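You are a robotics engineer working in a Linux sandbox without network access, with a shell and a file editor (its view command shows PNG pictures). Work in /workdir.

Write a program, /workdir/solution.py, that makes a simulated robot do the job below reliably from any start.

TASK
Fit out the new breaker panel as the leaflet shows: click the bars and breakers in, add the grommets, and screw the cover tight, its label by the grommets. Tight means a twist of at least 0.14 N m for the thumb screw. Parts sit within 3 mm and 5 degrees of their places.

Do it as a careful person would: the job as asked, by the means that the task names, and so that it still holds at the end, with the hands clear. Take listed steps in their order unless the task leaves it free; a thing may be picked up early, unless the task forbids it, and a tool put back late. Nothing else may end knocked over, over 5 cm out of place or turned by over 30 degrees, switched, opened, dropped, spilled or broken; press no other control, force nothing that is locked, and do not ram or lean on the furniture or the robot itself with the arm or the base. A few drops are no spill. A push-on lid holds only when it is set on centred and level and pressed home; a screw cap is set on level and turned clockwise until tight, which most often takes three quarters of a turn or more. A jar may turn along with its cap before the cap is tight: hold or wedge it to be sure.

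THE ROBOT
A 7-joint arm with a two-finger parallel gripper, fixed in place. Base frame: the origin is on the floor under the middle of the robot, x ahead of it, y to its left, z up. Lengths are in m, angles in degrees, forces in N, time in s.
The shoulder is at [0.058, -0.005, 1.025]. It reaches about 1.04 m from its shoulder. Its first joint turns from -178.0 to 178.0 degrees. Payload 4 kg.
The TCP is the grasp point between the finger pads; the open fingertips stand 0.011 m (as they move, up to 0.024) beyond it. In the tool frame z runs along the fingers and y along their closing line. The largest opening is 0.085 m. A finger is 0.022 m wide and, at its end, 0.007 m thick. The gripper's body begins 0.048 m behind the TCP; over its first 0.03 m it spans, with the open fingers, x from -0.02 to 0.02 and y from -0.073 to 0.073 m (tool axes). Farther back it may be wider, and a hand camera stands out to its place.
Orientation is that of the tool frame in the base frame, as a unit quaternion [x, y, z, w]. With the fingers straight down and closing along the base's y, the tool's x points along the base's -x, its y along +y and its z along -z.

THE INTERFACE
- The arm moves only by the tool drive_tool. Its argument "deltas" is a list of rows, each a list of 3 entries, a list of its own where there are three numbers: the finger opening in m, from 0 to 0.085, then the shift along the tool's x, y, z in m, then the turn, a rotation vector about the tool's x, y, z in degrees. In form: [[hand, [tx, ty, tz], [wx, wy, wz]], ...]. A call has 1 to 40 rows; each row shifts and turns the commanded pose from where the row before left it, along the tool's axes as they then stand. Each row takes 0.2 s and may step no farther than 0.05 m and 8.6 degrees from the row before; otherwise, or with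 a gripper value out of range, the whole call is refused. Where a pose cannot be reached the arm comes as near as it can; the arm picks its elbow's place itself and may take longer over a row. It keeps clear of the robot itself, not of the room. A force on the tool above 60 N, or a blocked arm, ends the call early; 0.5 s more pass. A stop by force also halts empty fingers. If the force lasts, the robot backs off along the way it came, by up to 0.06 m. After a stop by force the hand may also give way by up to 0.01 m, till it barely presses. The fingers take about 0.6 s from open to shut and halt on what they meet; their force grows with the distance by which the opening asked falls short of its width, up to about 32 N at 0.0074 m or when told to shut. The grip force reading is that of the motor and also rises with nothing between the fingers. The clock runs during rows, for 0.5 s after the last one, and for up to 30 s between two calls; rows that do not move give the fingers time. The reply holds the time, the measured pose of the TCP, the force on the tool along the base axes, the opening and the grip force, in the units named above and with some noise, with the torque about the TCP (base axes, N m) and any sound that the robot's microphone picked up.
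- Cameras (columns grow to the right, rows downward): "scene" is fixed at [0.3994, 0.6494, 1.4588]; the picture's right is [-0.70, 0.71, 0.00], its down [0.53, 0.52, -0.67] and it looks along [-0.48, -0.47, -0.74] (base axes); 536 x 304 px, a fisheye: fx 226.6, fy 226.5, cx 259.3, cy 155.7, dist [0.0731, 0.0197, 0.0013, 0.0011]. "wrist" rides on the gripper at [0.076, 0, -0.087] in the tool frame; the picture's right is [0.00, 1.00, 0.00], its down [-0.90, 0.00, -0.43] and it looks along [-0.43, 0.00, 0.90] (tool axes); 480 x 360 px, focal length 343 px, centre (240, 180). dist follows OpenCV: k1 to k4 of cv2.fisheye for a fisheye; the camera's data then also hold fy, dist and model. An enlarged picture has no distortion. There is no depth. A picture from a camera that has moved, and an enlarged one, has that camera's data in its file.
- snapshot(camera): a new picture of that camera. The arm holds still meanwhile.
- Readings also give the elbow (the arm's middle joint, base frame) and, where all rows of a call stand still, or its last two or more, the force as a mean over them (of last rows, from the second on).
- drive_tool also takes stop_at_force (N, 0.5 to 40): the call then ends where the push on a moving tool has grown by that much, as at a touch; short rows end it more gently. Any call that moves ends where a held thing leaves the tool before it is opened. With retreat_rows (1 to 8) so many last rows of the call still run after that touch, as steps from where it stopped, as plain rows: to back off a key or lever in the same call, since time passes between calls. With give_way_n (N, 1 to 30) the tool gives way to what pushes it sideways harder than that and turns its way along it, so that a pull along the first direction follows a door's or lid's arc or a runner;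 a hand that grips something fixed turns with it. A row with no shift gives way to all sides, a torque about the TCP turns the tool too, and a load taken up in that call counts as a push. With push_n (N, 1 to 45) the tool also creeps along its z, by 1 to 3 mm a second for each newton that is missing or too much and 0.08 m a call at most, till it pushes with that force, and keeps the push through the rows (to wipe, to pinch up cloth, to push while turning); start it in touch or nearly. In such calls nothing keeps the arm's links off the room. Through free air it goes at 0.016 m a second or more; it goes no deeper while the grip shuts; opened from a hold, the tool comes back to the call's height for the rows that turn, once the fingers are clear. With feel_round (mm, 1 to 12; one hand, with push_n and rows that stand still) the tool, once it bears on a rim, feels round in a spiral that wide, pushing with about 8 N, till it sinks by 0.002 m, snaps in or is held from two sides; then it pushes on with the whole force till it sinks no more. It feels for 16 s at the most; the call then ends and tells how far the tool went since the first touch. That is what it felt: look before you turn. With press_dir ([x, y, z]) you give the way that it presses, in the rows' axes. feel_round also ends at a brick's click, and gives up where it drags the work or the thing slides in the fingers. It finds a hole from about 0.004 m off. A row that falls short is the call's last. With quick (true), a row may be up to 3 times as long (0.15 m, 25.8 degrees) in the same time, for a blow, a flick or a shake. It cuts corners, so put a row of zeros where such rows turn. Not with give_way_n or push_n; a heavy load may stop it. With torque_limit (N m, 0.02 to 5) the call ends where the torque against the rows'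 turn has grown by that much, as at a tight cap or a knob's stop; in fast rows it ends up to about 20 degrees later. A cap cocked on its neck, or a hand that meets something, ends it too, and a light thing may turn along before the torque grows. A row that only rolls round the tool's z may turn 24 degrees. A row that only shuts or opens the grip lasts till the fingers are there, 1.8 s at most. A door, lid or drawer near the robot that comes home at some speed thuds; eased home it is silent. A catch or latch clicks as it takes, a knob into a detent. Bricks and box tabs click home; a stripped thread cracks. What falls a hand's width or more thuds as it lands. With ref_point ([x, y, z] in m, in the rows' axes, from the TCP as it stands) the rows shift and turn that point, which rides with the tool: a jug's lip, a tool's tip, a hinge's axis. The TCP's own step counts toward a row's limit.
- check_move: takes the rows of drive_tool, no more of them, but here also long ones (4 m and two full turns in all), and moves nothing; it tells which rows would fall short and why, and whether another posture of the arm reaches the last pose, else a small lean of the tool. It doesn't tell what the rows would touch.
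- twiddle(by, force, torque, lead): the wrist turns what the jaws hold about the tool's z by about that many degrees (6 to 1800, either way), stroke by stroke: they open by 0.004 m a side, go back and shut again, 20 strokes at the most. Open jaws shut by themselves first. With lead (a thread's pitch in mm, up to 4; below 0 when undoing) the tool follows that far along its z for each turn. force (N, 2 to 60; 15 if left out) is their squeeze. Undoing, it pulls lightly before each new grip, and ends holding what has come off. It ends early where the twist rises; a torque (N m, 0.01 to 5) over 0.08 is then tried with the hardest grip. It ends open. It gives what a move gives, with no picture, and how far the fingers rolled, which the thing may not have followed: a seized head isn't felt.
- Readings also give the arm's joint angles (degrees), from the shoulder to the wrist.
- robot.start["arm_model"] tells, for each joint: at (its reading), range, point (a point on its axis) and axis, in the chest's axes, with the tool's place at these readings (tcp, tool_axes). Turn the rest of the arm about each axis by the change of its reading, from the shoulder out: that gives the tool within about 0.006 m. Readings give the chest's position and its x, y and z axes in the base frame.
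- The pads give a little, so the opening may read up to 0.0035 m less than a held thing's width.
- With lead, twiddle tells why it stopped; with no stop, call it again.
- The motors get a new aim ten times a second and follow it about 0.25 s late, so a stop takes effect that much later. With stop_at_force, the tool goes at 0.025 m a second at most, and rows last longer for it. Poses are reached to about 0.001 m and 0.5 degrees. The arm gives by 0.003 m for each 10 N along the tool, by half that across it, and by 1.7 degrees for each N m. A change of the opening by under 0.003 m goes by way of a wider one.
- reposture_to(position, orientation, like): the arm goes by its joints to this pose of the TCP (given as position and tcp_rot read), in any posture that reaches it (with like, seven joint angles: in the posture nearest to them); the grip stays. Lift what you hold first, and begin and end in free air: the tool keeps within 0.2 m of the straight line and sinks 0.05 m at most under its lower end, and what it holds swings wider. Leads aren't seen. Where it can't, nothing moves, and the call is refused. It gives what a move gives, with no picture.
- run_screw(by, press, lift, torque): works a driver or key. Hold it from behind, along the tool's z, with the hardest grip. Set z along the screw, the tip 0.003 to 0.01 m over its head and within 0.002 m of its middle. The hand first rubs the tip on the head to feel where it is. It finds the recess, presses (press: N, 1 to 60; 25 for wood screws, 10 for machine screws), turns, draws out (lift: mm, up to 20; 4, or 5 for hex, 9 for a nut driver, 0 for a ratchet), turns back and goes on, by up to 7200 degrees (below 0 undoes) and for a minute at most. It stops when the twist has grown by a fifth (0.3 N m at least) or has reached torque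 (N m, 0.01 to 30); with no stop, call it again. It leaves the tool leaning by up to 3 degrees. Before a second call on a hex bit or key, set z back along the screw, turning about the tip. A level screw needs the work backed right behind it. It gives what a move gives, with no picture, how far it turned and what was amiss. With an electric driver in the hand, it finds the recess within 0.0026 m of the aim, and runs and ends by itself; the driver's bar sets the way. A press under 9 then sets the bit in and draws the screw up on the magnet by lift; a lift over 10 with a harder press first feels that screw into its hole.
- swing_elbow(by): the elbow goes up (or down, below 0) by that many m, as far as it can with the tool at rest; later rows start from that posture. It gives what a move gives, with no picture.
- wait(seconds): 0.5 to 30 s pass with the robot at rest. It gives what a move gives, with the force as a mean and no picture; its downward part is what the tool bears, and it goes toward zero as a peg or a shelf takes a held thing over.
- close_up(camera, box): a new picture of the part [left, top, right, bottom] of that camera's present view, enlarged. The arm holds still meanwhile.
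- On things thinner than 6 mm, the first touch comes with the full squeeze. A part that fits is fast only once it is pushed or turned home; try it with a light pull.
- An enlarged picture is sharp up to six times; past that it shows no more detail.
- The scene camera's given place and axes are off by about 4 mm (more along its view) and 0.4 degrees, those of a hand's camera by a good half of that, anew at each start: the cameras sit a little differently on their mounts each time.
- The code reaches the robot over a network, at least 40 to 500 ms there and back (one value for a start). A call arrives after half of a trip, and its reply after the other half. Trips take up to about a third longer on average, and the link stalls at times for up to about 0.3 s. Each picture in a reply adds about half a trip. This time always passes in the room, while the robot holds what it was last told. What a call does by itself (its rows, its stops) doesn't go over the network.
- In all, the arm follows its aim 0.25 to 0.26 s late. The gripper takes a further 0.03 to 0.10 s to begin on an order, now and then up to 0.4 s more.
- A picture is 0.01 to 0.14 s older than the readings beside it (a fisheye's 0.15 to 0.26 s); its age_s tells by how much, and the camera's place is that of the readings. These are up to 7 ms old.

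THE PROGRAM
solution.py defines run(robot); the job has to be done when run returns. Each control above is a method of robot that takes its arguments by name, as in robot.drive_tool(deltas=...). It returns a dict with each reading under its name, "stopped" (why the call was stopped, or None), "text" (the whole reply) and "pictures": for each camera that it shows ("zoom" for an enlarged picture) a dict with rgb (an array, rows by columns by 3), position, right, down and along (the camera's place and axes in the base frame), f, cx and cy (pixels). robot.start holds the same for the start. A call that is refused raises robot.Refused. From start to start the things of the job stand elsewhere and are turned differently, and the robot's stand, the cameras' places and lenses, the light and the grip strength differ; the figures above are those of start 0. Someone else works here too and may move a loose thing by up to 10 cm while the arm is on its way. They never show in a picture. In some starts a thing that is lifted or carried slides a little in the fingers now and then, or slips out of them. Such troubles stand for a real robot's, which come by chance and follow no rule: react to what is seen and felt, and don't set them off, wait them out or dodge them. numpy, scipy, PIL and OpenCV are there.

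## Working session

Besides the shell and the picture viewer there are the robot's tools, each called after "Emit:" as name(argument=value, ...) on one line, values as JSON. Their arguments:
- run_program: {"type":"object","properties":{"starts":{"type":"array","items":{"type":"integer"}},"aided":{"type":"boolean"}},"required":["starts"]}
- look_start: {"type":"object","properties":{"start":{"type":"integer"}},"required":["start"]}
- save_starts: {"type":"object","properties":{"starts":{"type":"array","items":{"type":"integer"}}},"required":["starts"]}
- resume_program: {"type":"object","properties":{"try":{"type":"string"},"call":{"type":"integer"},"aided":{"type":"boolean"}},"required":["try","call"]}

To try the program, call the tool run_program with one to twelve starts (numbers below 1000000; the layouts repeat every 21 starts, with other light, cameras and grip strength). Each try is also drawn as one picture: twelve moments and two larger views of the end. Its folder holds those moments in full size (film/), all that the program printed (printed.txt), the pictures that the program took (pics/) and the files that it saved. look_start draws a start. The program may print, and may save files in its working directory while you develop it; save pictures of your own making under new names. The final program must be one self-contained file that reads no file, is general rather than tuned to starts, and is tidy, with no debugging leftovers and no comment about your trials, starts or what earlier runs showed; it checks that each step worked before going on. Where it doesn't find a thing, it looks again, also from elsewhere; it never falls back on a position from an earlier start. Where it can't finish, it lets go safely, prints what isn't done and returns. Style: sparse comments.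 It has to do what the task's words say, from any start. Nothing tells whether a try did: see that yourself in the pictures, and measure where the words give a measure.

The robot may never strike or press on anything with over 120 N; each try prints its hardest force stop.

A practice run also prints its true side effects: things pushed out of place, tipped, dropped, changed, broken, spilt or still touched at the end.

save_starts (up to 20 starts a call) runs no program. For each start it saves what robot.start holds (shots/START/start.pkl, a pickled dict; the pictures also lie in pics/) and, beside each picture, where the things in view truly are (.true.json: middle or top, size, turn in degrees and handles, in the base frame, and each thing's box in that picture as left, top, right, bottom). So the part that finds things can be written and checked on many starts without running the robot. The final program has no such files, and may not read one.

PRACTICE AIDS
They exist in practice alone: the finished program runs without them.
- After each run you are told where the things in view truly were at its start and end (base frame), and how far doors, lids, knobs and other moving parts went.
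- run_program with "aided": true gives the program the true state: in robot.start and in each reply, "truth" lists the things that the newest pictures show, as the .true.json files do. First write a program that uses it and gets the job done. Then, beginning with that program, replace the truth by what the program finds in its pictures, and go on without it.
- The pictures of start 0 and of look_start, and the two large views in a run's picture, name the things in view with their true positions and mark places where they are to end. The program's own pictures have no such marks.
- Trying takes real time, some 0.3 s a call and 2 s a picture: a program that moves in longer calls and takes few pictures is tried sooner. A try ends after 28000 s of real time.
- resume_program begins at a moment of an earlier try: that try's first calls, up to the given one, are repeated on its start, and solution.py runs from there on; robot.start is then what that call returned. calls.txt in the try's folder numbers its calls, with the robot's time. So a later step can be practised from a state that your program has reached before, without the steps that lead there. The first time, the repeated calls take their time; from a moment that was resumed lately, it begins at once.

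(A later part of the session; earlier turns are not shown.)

View /workdir/my/m.png

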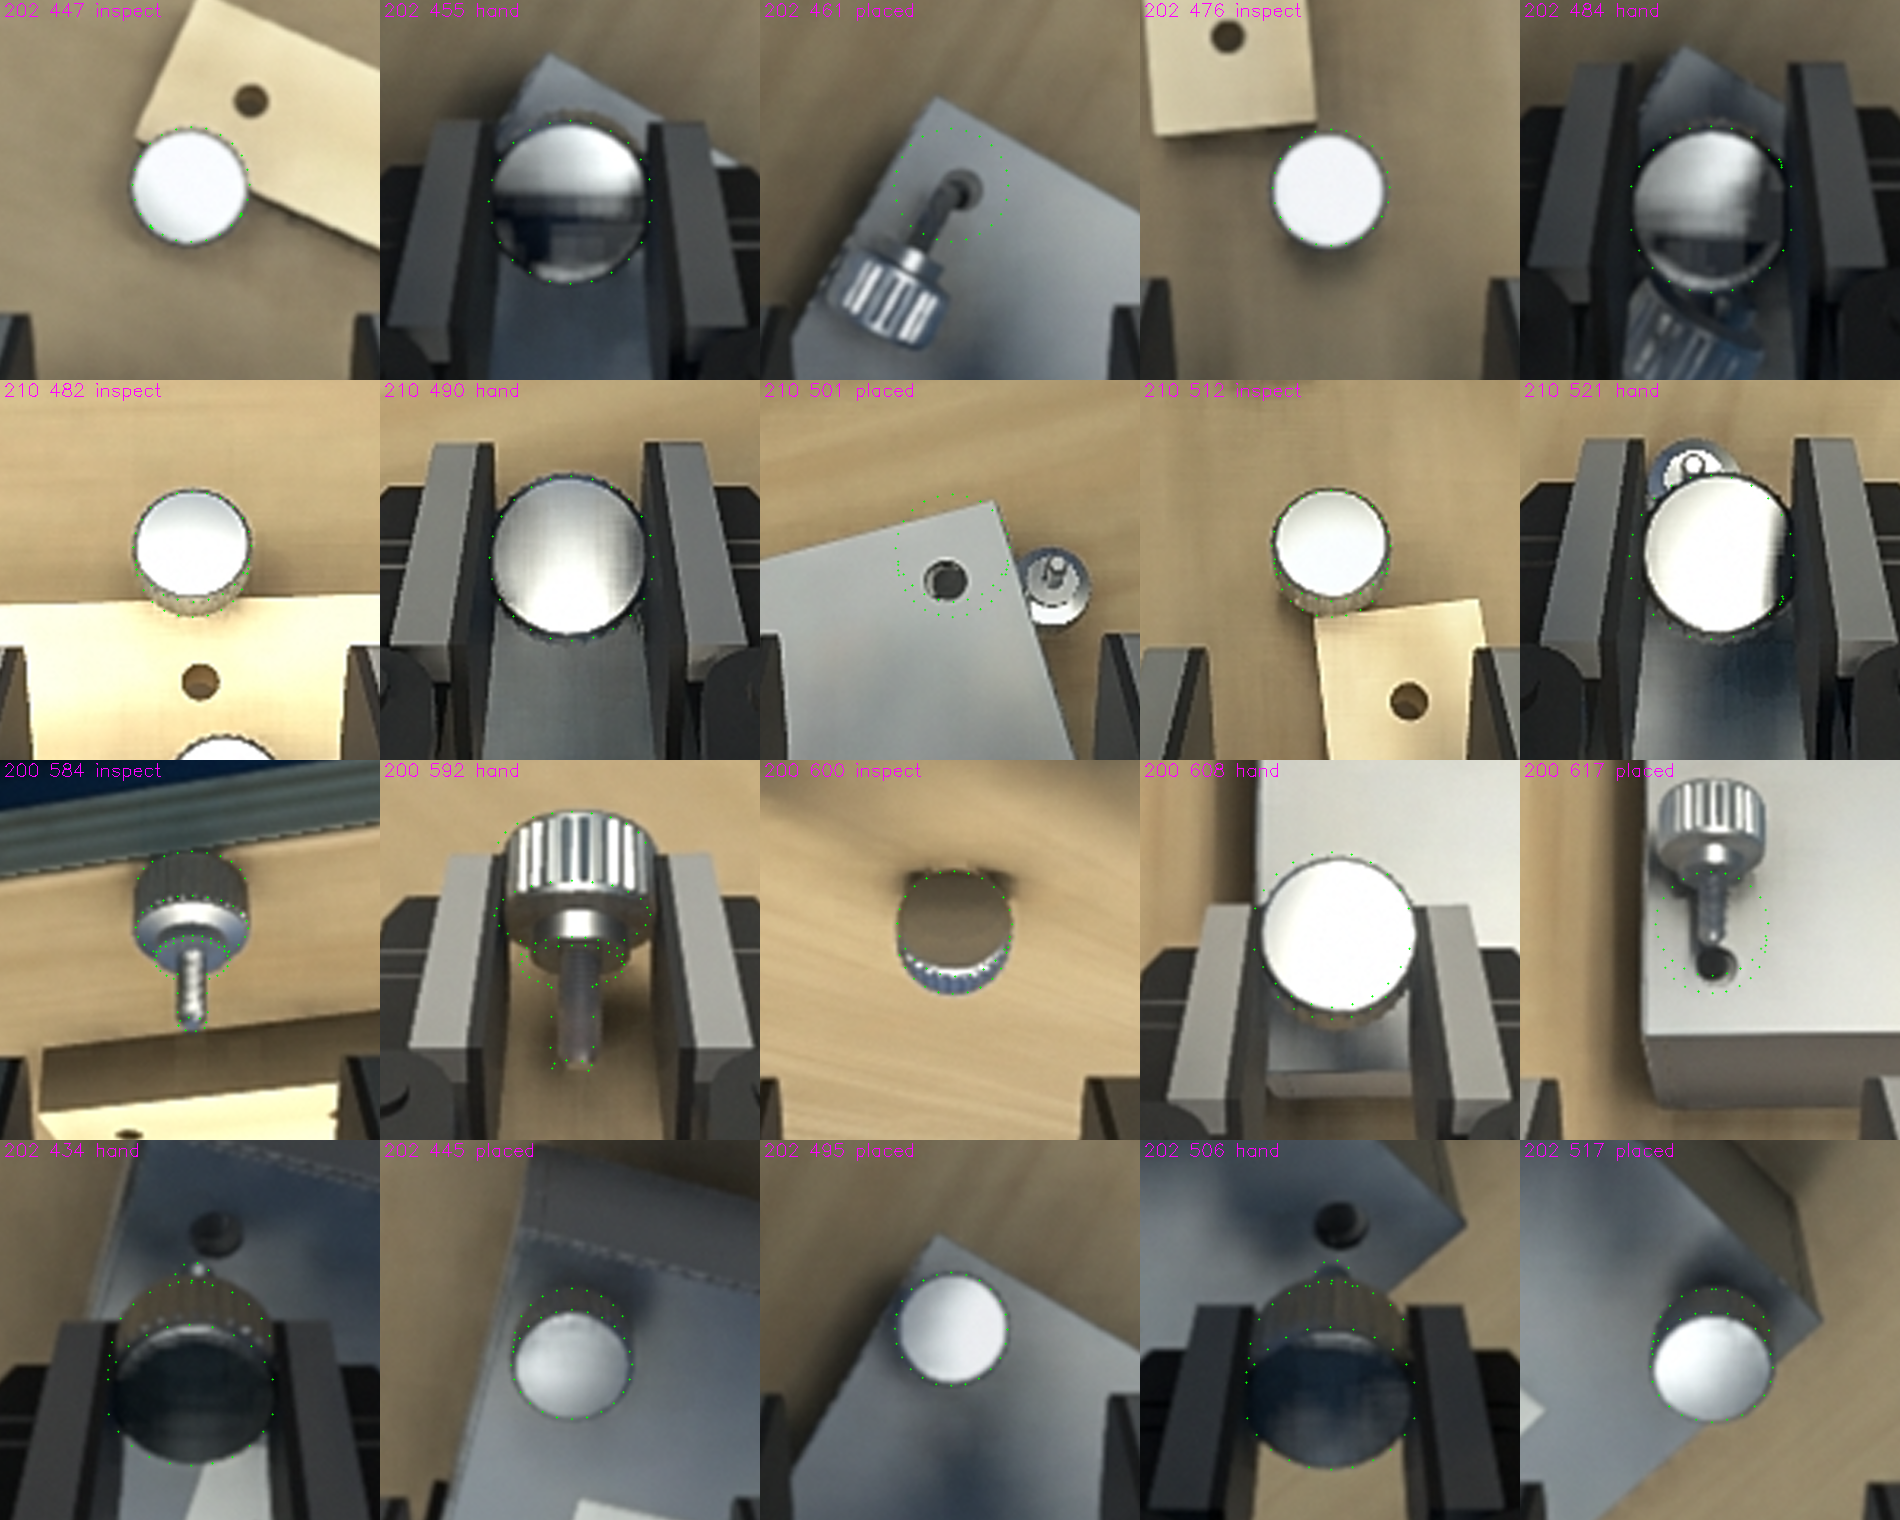

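```bash
cd /workdir; wc -l src/*.py; cat src/g_job.py
```

```text
   210 src/a_geometry.py
   195 src/b_shapes.py
   373 src/c_vision.py
   166 src/d_arm.py
   421 src/e_scene.py
   357 src/f_grips.py
   458 src/g_job.py
  2180 total
# ---------------------------------------------------------------- handling

HEAD, THREAD, LEAD = 0.019, 0.005, 0.0008
TIGHT, HARD = 0.145, 0.24
INSIDE = Solids.of([(-157, 157, -92, 92, 0, 200)])
TRIES = ((1, 0), (-1, 0), (0, 1), (0, -1), (1, 1), (-1, -1), (1, -1), (-1, 1), (2, 0), (-2, 0), (0, 2), (0, -2))


class Seat:
    """A place in the box (mm): where a part ends, from where it goes in and how hard it is pushed.
    Where reach is short, a part may go in tilted toward the front."""

    def __init__(self, shape, x, y, z, entry, push, clicks=False, aside=0, tilts=(0,)):
        self.shape, self.spot, self.push, self.clicks, self.tilts = shape, np.array([x, y, z]) * MM, push, clicks, tilts
        self.entry, self.aside, self.thing = entry * MM, aside * MM, None
        self.hover = np.array([self.aside, 0, self.entry + 0.012])

    @property
    def filled(self):
        return self.thing is not None and self.thing.placed


def leaflet_seats():
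    """Bars, breakers from the left, grommets, cover and screws, in the leaflet's order."""
    seats = [Seat(NEUTRAL_BAR, 0, 65, SEAT, 5.5, 10, True, tilts=(0, 1.5, 3, 4.5)), Seat(GROUND_BAR, 0, -65, SEAT, 5.5, 10, True)]
    left = -6 * PITCH
    for shape in (MAIN, DOUBLE, RED_20, BLUE_15, YELLOW_GF, RED_20, RED_20, BLUE_15, YELLOW_GF, BLUE_15):
        width = PITCH * (2 if shape in (MAIN, DOUBLE) else 1)
        seats.append(Seat(shape, left + width / 2, 0, BUS, 6.5, 14, True, 15))
        left += width
    seats += [Seat(GROMMET, x, -93, NOTCH, RIM - NOTCH, 8) for x in (-80, 0, 80)]
    seats += [Seat(COVER, 0, 0, RIM, 10, 4)]
    return seats + [Seat(SCREW, x, y, RIM - 6, 9, 3) for x, y in HOLES]


class Crank:
    """The arc on which the tool goes round a screw, clockwise from begin to end (degrees)."""

    def __init__(self, arm, seated, hold, begin, end):
        self.arm, self.seated, self.hold, self.begin, self.end = arm, seated, hold, begin, end
        self.start = seated * Pose(R=about(2, begin)) * hold
        self.pace = 18 if np.linalg.norm(hold.p[:2]) < MM and hold.R[2, 2] < -0.999 else 8.2

    @property
    def angle(self):
        return self.begin + 20 - (self.begin + 20 - (self.seated.inverse() * self.arm.pose * self.hold.inverse()).yaw) % 360

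    def swivel(self, to, pace, sink=0, **options):
        angles = np.linspace(self.angle, to, int(abs(to - self.angle) / pace) + 2)
        arc = self.seated * Pose(np.outer(np.linspace(0, sink, len(angles)), -UP), about(2, angles)) * self.hold
        self.arm.follow(Pose.join([Pose.stack([self.arm.pose]), arc[1:]]), quick=pace > 8.5, **options)

    def twist(self, by, pace, torque):
        """Turns on by that much or to the arc's end; True if the screw withstands the torque."""
        to = max(self.angle - by, self.end)
        self.swivel(to, pace, 0.0003 + (self.angle - to) / 360 * LEAD, torque_limit=torque)
        return 'torque' in self.arm.stopped

    def go_back(self):
        self.swivel(self.begin, self.pace, settle=1)
        if np.linalg.norm(self.arm.pose.p - self.start.p) > 0.0015 or angle_of(self.arm.pose.R @ self.start.R.T) > 3:
            self.arm.home_in(self.start, 0.001, 2)


class Fitter(Planner):
    def __init__(self, robot):
        super().__init__(robot)
        self.seats = leaflet_seats()
        self.held = self.hold = self.width = None

    @property
    def held_pose(self):
        return self.arm.pose * self.hold.inverse()

    def opening_for(self, tool, width, world):
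        """The widest useful opening that keeps the fingers off the neighbours."""
        rooms = np.array([0.009, 0.006, 0.0045, ROOM])
        tools = Pose.stack([tool])
        gap = np.array([self.room(tools, width, world, room)[0] for room in rooms])
        return min(width + 2 * rooms[np.argmax(gap >= min(gap[-1], 0.004) - 3e-4)], 0.085)

    def inspect(self, thing):
        """Measures the thing anew from where the hand is."""
        shape, view = thing.shape, self.arm.picture()
        seen = Sighting(self.evidence(shape, [view], thing), thing.pose, FLAT, (4, 3, 2, 1.5, 1, 0.7))
        log(' inspect', shape.name, seen.fit, seen.colour, seen.edge, (seen.pose.p - thing.pose.p) / MM, turn_vector(seen.pose.R @ thing.pose.R.T)[2])
        keep(self, 'inspect', view, shape, seen.pose)
        if seen.fit < 0.45 or seen.edge < 0.25 and seen.colour < 0.2 or seen.lead < -0.1:
            thing.lose()
            raise Mishap(f'the {shape.name} is not where it was')
        if thing.last is not None or thing.views:
            thing.views.append(view)
            evidence = self.evidence(shape, thing.views, thing)
            steady, best = self.sight(evidence, thing.pose), self.sight(evidence, thing.pose, shape.twins)
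            log(' twins', steady.merit, best.merit)
            if best.merit > steady.merit + 0.02 * len(thing.views):
                thing.pose = best.pose
                raise Mishap(f'the {shape.name} lies otherwise than it seemed')
            if len(thing.views) > 1 and self.slack(shape, thing.pose) is FREE:
                seen = steady
        thing.pose = seen.pose
        self.review([view], thing.middle, 0.15, thing)
        if self.lost():
            raise Mishap('a neighbour is not where it was')

    def approach(self, thing, move):
        """Brings the fingers round the thing, or beside it; gives their opening."""
        arm, world = self.arm, self.solids(thing)

        def opening():
            if move.rough:
                return min(move.width + 2 * move.slop, 0.085)
            return self.opening_for(thing.pose * move.hold, move.width, world)

        arm.opening = opening()
        reached = self.travel((thing.pose * move.hold).backed(0.055))
        if reached:
            self.inspect(thing)
            tool = thing.pose * move.hold
            if self.room(Pose.stack([tool]), move.width, world, move.slop)[0] < -0.002:
                raise Mishap(f'the {thing.shape.name} needs another grip')
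            arm.opening, arm.aim = opening(), arm.pose
            arm.move(tool.backed(0.04), settle=1)
            if arm.move(tool, step=0.01, stop_at_force=5) or np.linalg.norm(arm.pose.p - tool.p) < 0.003:
                arm.home_in(tool, 0.0008, 2)
                return arm.opening
            log(' blocked', (arm.pose.p - tool.p) / MM, arm.force, arm.stopped[:40])
            self.let_go(arm.opening)
        self.misses.append(thing.pose * move.hold)
        if reached:
            thing.lose()
        raise Mishap(f'the {thing.shape.name} was not reached')

    def pick(self, thing, move):
        arm, opening = self.arm, self.approach(thing, move)
        tool = thing.pose * move.hold
        arm.grip(move.width - 0.011)
        arm.hold_still(1)
        log(' grip', arm.width / MM, (arm.pose.p - tool.p) / MM, arm.force)
        if not -0.004 - 0.002 * move.rough < arm.width - move.width < (0.02 if move.rough else 0.0028):
            self.misses.append(tool)
            self.let_go(opening)
            thing.lose()
            raise Mishap(f'the {thing.shape.name} was missed')
        off = arm.pose.R.T @ (tool.p - arm.pose.p)
        twist = turn_vector(arm.pose.R.T @ tool.R)
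        self.hold = move.hold * Pose(off * [1, 0, 1], about(1, twist[1])).inverse()
        self.held, self.width, thing.views = thing, max(move.width, arm.width * move.rough), []

    def slide(self, thing, move):
        """Drags or pushes the thing over what it lies on; it has to be looked for afterwards."""
        arm, opening = self.arm, self.approach(thing, move)
        self.misses.append(arm.pose)
        arm.grip(move.width - 0.007)
        start = arm.pose
        arm.move(move.slid(arm.aim).raised(MM), step=0.005, angle=3, stop_at_force=15)
        log(' slid', arm.width / MM, (arm.pose.p - start.p) @ self.panel.R / MM, arm.force, arm.stopped[:40])
        thing.pose = thing.pose.moved((arm.pose.p - start.p) * [1, 1, 0])
        thing.lose()
        if not move.width:
            arm.move(arm.aim.moved(-0.003 * unit(move.push)))
        self.let_go(opening)

    def let_go(self, opening):
        """Opens the fingers and draws them back."""
        arm = self.arm
        arm.grip(opening)
        self.held = None
        arm.move(arm.aim.backed(0.025), step=0.008, stop_at_force=8)
        arm.move(arm.aim.backed(0.03), step=0.015, settle=2)

    def check_grip(self):
        arm, thing = self.arm, self.held
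        if 'left the tool' in arm.stopped or arm.width < arm.opening + 0.003:
            thing.pose, self.held = self.held_pose, None
            log(' DROP', thing.shape.name, self.panel.inverse().of(thing.middle) / MM, arm.width, arm.heard)
            thing.lose()
            arm.move(arm.aim.raised(0.06), step=0.02)
            raise Mishap(f'the {thing.shape.name} slipped out of the fingers')

    def carry(self, pose, over=()):
        """Takes the held thing to a pose, low and slowly."""
        arm, thing = self.arm, self.held
        load, world = self.load(thing.shape, self.hold, self.width), self.solids(thing)
        for margin in (0.03,) * (thing.shape is COVER) + (0.014, 0.009, 0.005):
            stops = self.way(pose * self.hold, load, world, margin, laden=True, over=over)
            arrived = stops and arm.move(*stops, step=0.02, angle=4 if thing.shape is COVER else 8.2, settle=2)
            log(' carry', arrived, arm.force, stops and [q.p[2] - self.table for q in stops], arm.stopped)
            self.check_grip()
            if arrived:
                return
        raise Mishap(f'there is no way to carry the {thing.shape.name}')

    def look_in_hand(self):
        """Measures how the thing sits in the fingers, since it may have slid."""
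        arm, shape = self.arm, self.held.shape
        arm.hold_still(1)
        self.check_grip()
        view = arm.picture().expect(self.scenery(self.held))

        def fit(pose, slack):
            pose, fits = align(shape, pose, [view], slack, (2, 1.5, 1, 0.5, 0.3, 0.3), arm.pose.R)
            return fits.mean(), pose

        slack = (0.003, 0.0005, 0.003, 0.05, 0.05, 0.005) if shape is COVER else (0.002, 0.0001, 0.002, 0.002, 0.03, 0.002)
        steady = fit(self.held_pose, (0.0007, 0.0001, 0.0001, 0.002, 0.002, 0.002))[0]
        slid, pose = max((fit(self.held_pose.raised(-slide), slack) for slide in (0, 0.003, 0.006, 0.009)), key=lambda f: f[0])
        log(' in hand', shape.name, steady, slid, (pose.of(shape.middle) - self.held_pose.of(shape.middle)) @ self.panel.R / MM, turn_vector(arm.pose.R.T @ pose.R @ self.held_pose.R.T @ arm.pose.R))
        keep(self, 'hand', view, shape, self.held_pose)
        if slid > max(steady + 0.12, 0.5):
            self.hold = pose.inverse() * arm.pose

    def lower(self, target, force, beyond):
        """Goes straight down till the force is met; gives the height that is left."""
        arm = self.arm
        arm.move(arm.aim.raised(target.p[2] - self.held_pose.p[2] - beyond), step=0.004, stop_at_force=force, settle=1)
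        log(' lower', (self.held_pose.p - target.p) @ self.panel.R / MM, arm.force, arm.heard, arm.stopped[:50])
        self.check_grip()
        return self.held_pose.p[2] - target.p[2]

    def feel(self, target, force):
        self.arm.feel_down(force, 3)
        log(' felt', (self.held_pose.p - target.p) @ self.panel.R / MM, self.arm.force, self.arm.heard)
        self.check_grip()
        return self.held_pose.p[2] - target.p[2]

    def hover(self, pose, within=0.0004):
        self.arm.move(pose * self.hold, step=0.008, settle=1)
        self.check_grip()
        self.arm.home_in(pose * self.hold, within)
        self.check_grip()

    def release(self):
        thing, arm = self.held, self.arm
        thing.pose = self.held_pose
        self.let_go(self.opening_for(arm.pose, self.width, self.solids(thing)))

    def set_down(self, target):
        thing = self.held
        self.carry(target.raised(0.012))
        self.look_in_hand()
        self.hover(target.raised(0.005), 0.001)
        self.lower(target, 5 if thing.shape is COVER else 2, 0.03)
        self.release()
        thing.pose = thing.shape.levelled(thing.pose, self.table) or thing.pose

    def put_aside(self):
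        """Sets down what is in the hand: on a free place, or else right where it is."""
        arm, thing = self.arm, self.held
        thing.pose = self.held_pose
        for target in list(self.havens(thing, self.solids(thing))):
            with contextlib.suppress(Mishap):
                if self.held:
                    self.set_down(target)
        if self.held:
            arm.move(arm.aim.raised(self.table - arm.aim.p[2]), step=0.005, stop_at_force=6)
            self.release()
        thing.lose()

    def holds_fast(self):
        """Tries the part with a light pull."""
        arm = self.arm
        held = not arm.move(arm.aim.raised(0.008), step=0.002, stop_at_force=5)
        log(' pull', held, arm.force, arm.stopped[:50])
        self.check_grip()
        return held

    def push_in(self, seat, target, feeling):
        """One try at pushing the held part home from where it hovers."""
        arm = self.arm
        left = self.lower(target, seat.push, 0.008)
        for _ in range(feeling):
            if 'snap' not in arm.heard and left > 0.0025:
                left = self.feel(target, seat.push)
        if not seat.clicks:
            return left < (0.01 if seat.shape is GROMMET else 0.0025)
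        if 'snap' not in arm.heard and left < 0.0035:
            left = self.lower(target, 2 * seat.push, 0.014)
        return 'snap' in arm.heard or left < 0.001 and self.holds_fast()

    def insert(self, seat, target):
        """Pushes the held part home, trying round about where it lands on an edge."""
        arm, thing = self.arm, self.held
        for i, (dx, dy) in enumerate(((0, 0),) * 2 + TRIES):
            if i in (0, 1, 4, 8):
                self.look_in_hand()
            self.hover(target.moved(self.panel.R @ [dx * MM, dy * MM, seat.entry + 0.003]))
            if self.push_in(seat, target, (i < 2 and seat.shape is not COVER) * (1 + (seat.shape is SCREW))):
                self.release()
                thing.pose, thing.fast = target, seat.clicks
                return
            arm.move(arm.aim.raised(target.p[2] + seat.entry + 0.005 - self.held_pose.p[2]), step=0.005)
            self.check_grip()
        self.misses.append(target * self.hold)
        raise Mishap(f'the {thing.shape.name} does not go in')

    def verify(self, thing):
        """Looks whether the part sits where it was put."""
        shape, target = thing.shape, thing.pose
        if shape is COVER:
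            self.measure(thing)
            holes = np.c_[HOLES, np.zeros(4)] * MM
            off = thing.pose.of(holes) - target.of(holes)
            log(' holes', off @ self.panel.R / MM)
            if np.linalg.norm(off[:, :2], axis=1).max() > 0.0022 or np.abs(off[:, 2]).max() > 0.0025:
                raise Mishap('the cover is not in its place')
            thing.pose = Pose(np.r_[thing.pose.p[:2], target.p[2]], about(2, thing.pose.yaw))
        else:
            view = self.arm.picture()
            slack = (0.0007, 0.0007, 0.004) if shape is SCREW else (0.003,) * 3
            seen = Sighting(self.evidence(shape, [view], thing), target, slack + (0.03,) * 3, (3, 2, 1.5, 1, 0.7))
            keep(self, 'placed', view, shape, target)
            off, twist = seen.pose.of(shape.middle) - thing.middle, between(seen.pose.R[:, 2], target.R[:, 2])
            log(' verify', seen.fit, seen.colour, seen.edge, off @ self.panel.R / MM, turn_vector(seen.pose.R @ target.R.T) @ self.panel.R)
            if not thing.fast and (seen.fit < 0.45 or np.linalg.norm(off) > 0.0028 or twist > 5):
                thing.lose()
                raise Mishap(f'the {shape.name} is not in its place')
        thing.placed = True

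    def sits_in(self, thing, goal):
        shape = thing.shape
        return np.linalg.norm(thing.middle - goal.of(shape.middle)) < 0.002 and shape.apart(thing.pose.R, goal.R) < 4

    def over_box(self, thing):
        return gaps(thing.shape.solids, Pose.stack([thing.pose]), INSIDE.at(self.panel)).min() < 0

    def advance(self, seat, loose):
        """Makes one move with one of the loose things."""
        thing, move = self.next_move(loose, seat)
        seat.thing = thing
        if move.push is not None:
            self.slide(thing, move)
            return
        self.pick(thing, move)
        if move.final:
            # Breakers cross the box's side wall at its middle, well away from the bench's edge.
            x, y, _ = self.panel.inverse().of(thing.middle) / MM
            gates = [self.on_panel(np.sign(x) * 200, 10)] if seat.aside and abs(x) > 160 and y < -30 else []
            self.carry(move.target.moved(self.panel.R @ seat.hover), gates)
            self.insert(seat, move.target)
            self.verify(thing)
        else:
            self.set_down(move.target)
            if move.rough:
                thing.lose()

    def install(self, seat):
        shape, goal = seat.shape, self.panel * Pose(seat.spot)
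        for _ in range(16):
            try:
                while self.lost():
                    self.seek(self.lost()[0])
                loose = [thing for thing in self.things if thing.shape is shape and not thing.placed]
                loose = [thing for thing in loose if self.over_box(thing)] or loose
                loose.sort(key=lambda thing: (not self.sits_in(thing, goal), thing is not seat.thing,
                                              np.linalg.norm(thing.middle - goal.p)))
                if shape in (GROMMET, SCREW) and self.sits_in(loose[0], goal):
                    seat.thing, loose[0].pose, loose[0].placed = loose[0], goal, True
                elif shape is COVER and not loose[0].views:
                    self.measure(loose[0])
                else:
                    self.advance(seat, loose)
            except Mishap as mishap:
                log('MISHAP', mishap)
                if self.held:
                    self.put_aside()
            if seat.filled:
                return
        raise Failure(f'the {shape.name} could not be fitted')

    def crank(self, seat):
        """The hold and arc that allow the longest turn about a screw."""
        grips, seated = grips_of(SCREW), self.panel * Pose(seat.spot - UP * THREAD)
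        costs = self.options(SCREW, seated * Pose(np.zeros((3, 3)), about(2, [0, 5, 10])), self.solids(seat.thing), 65, 0.01)
        easy = costs.transpose(1, 0, 2).reshape(72, -1) < grips.cost + 3
        runs = np.zeros(easy.shape)
        for i in range(144):
            runs[i % 72] = (runs[(i - 1) % 72] + 1) * easy[i % 72]
        merit = 2 * np.log(np.clip(runs, 0.01, 50)) - 2 * grips.cost - 2 * grips.poses.R[:, 2, 2]
        merit -= 20 * np.linalg.norm(grips.poses.p[:, :2], axis=1)
        top, g = np.unravel_index(merit.argmax(), merit.shape)
        log(' strokes', runs[top, g] * 5 - 5, grips.poses.p[g] / MM, grips.poses.R[g, :, 2], grips.cost[g])
        if runs[top, g] < 4:
            raise Failure('a thumb screw is out of reach')
        return Crank(self.arm, seated, grips.poses[g], 5 * top, 5 * (top + 1 - min(runs[top, g], 51)))

    def take_crank(self, seat):
        """Brings the open fingers round a screw's head."""
        arm = self.arm
        for _ in range(4):
            if abs(arm.joints[2]) > 20:
                self.travel(self.overview(0))
                self.unfold()
            crank, arm.opening = self.crank(seat), HEAD + 0.009
            if self.travel(crank.start.backed(0.035)):
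                if arm.move(crank.start, step=0.008, stop_at_force=6):
                    arm.home_in(crank.start, 0.0006, 3)
                    return crank
                self.let_go(arm.opening)
            self.misses += [crank.start] * 2
        raise Failure('there is no way to a thumb screw')

    def tighten(self, seat):
        """Runs the screw down stroke by stroke till, freshly gripped, it withstands the twist that counts as tight."""
        arm, crank, turned = self.arm, self.take_crank(seat), 0
        opening, needed = arm.opening, 360 * THREAD / LEAD
        while turned < 2 * needed:
            arm.grip(0)
            if abs(arm.width - HEAD) > 0.004:
                break
            tight = turned > 0.75 * needed and crank.twist(20, 4, TIGHT)
            hard = crank.twist(30, 6, HARD) if tight else crank.twist(360, crank.pace, HARD)
            log('  stroke', int(turned), int(crank.begin - crank.angle), tight, hard, arm.width / MM, arm.force, arm.heard)
            if tight:
                seat.thing.pose, seat.thing.fast = crank.seated, True
                break
            turned += max(crank.begin - crank.angle, 40)
            arm.grip(opening)
            crank.go_back()
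        self.let_go(opening)

    def fit_out(self):
        self.survey()
        for count, seat in enumerate(self.seats, 1):
            if seat.shape is COVER:
                self.review(self.look_twice(self.on_panel(0, -60, 60), 0.3), self.panel.p, 0.2)
            for earlier in self.seats[:count]:
                if not earlier.filled:
                    self.install(earlier)
                if seat.shape is SCREW and earlier.shape is GROMMET:
                    earlier.thing.fast = True
            log('FILLED', count - 1)
        for seat in self.seats[-len(HOLES):]:
            self.tighten(seat)
        self.verify(self.seats[-len(HOLES) - 1].thing)

    def stand_clear(self):
        """Leaves the hand empty, open and above the work."""
        if self.held:
            self.put_aside()
        if self.panel is not None and self.travel(self.overview(0)):
            self.arm.grip(0.085)

    def undone(self):
        missing = [f'{seat.shape.name} not fitted' for seat in self.seats if not seat.filled]
        return missing + ['thumb screw not known to be tight' for seat in self.seats[-len(HOLES):]
                          if seat.filled and not seat.thing.fast]


def run(robot):
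    fitter = Fitter(robot)
    for step in (fitter.fit_out, fitter.stand_clear):
        try:
            step()
        except (Failure, Mishap, robot.Refused) as trouble:
            print(f'Stopped: {trouble}.')
    undone = fitter.undone()
    print('Not done: ' + ', '.join(undone) + '.' if undone else 'The panel is fitted out and its cover is tight.')
```

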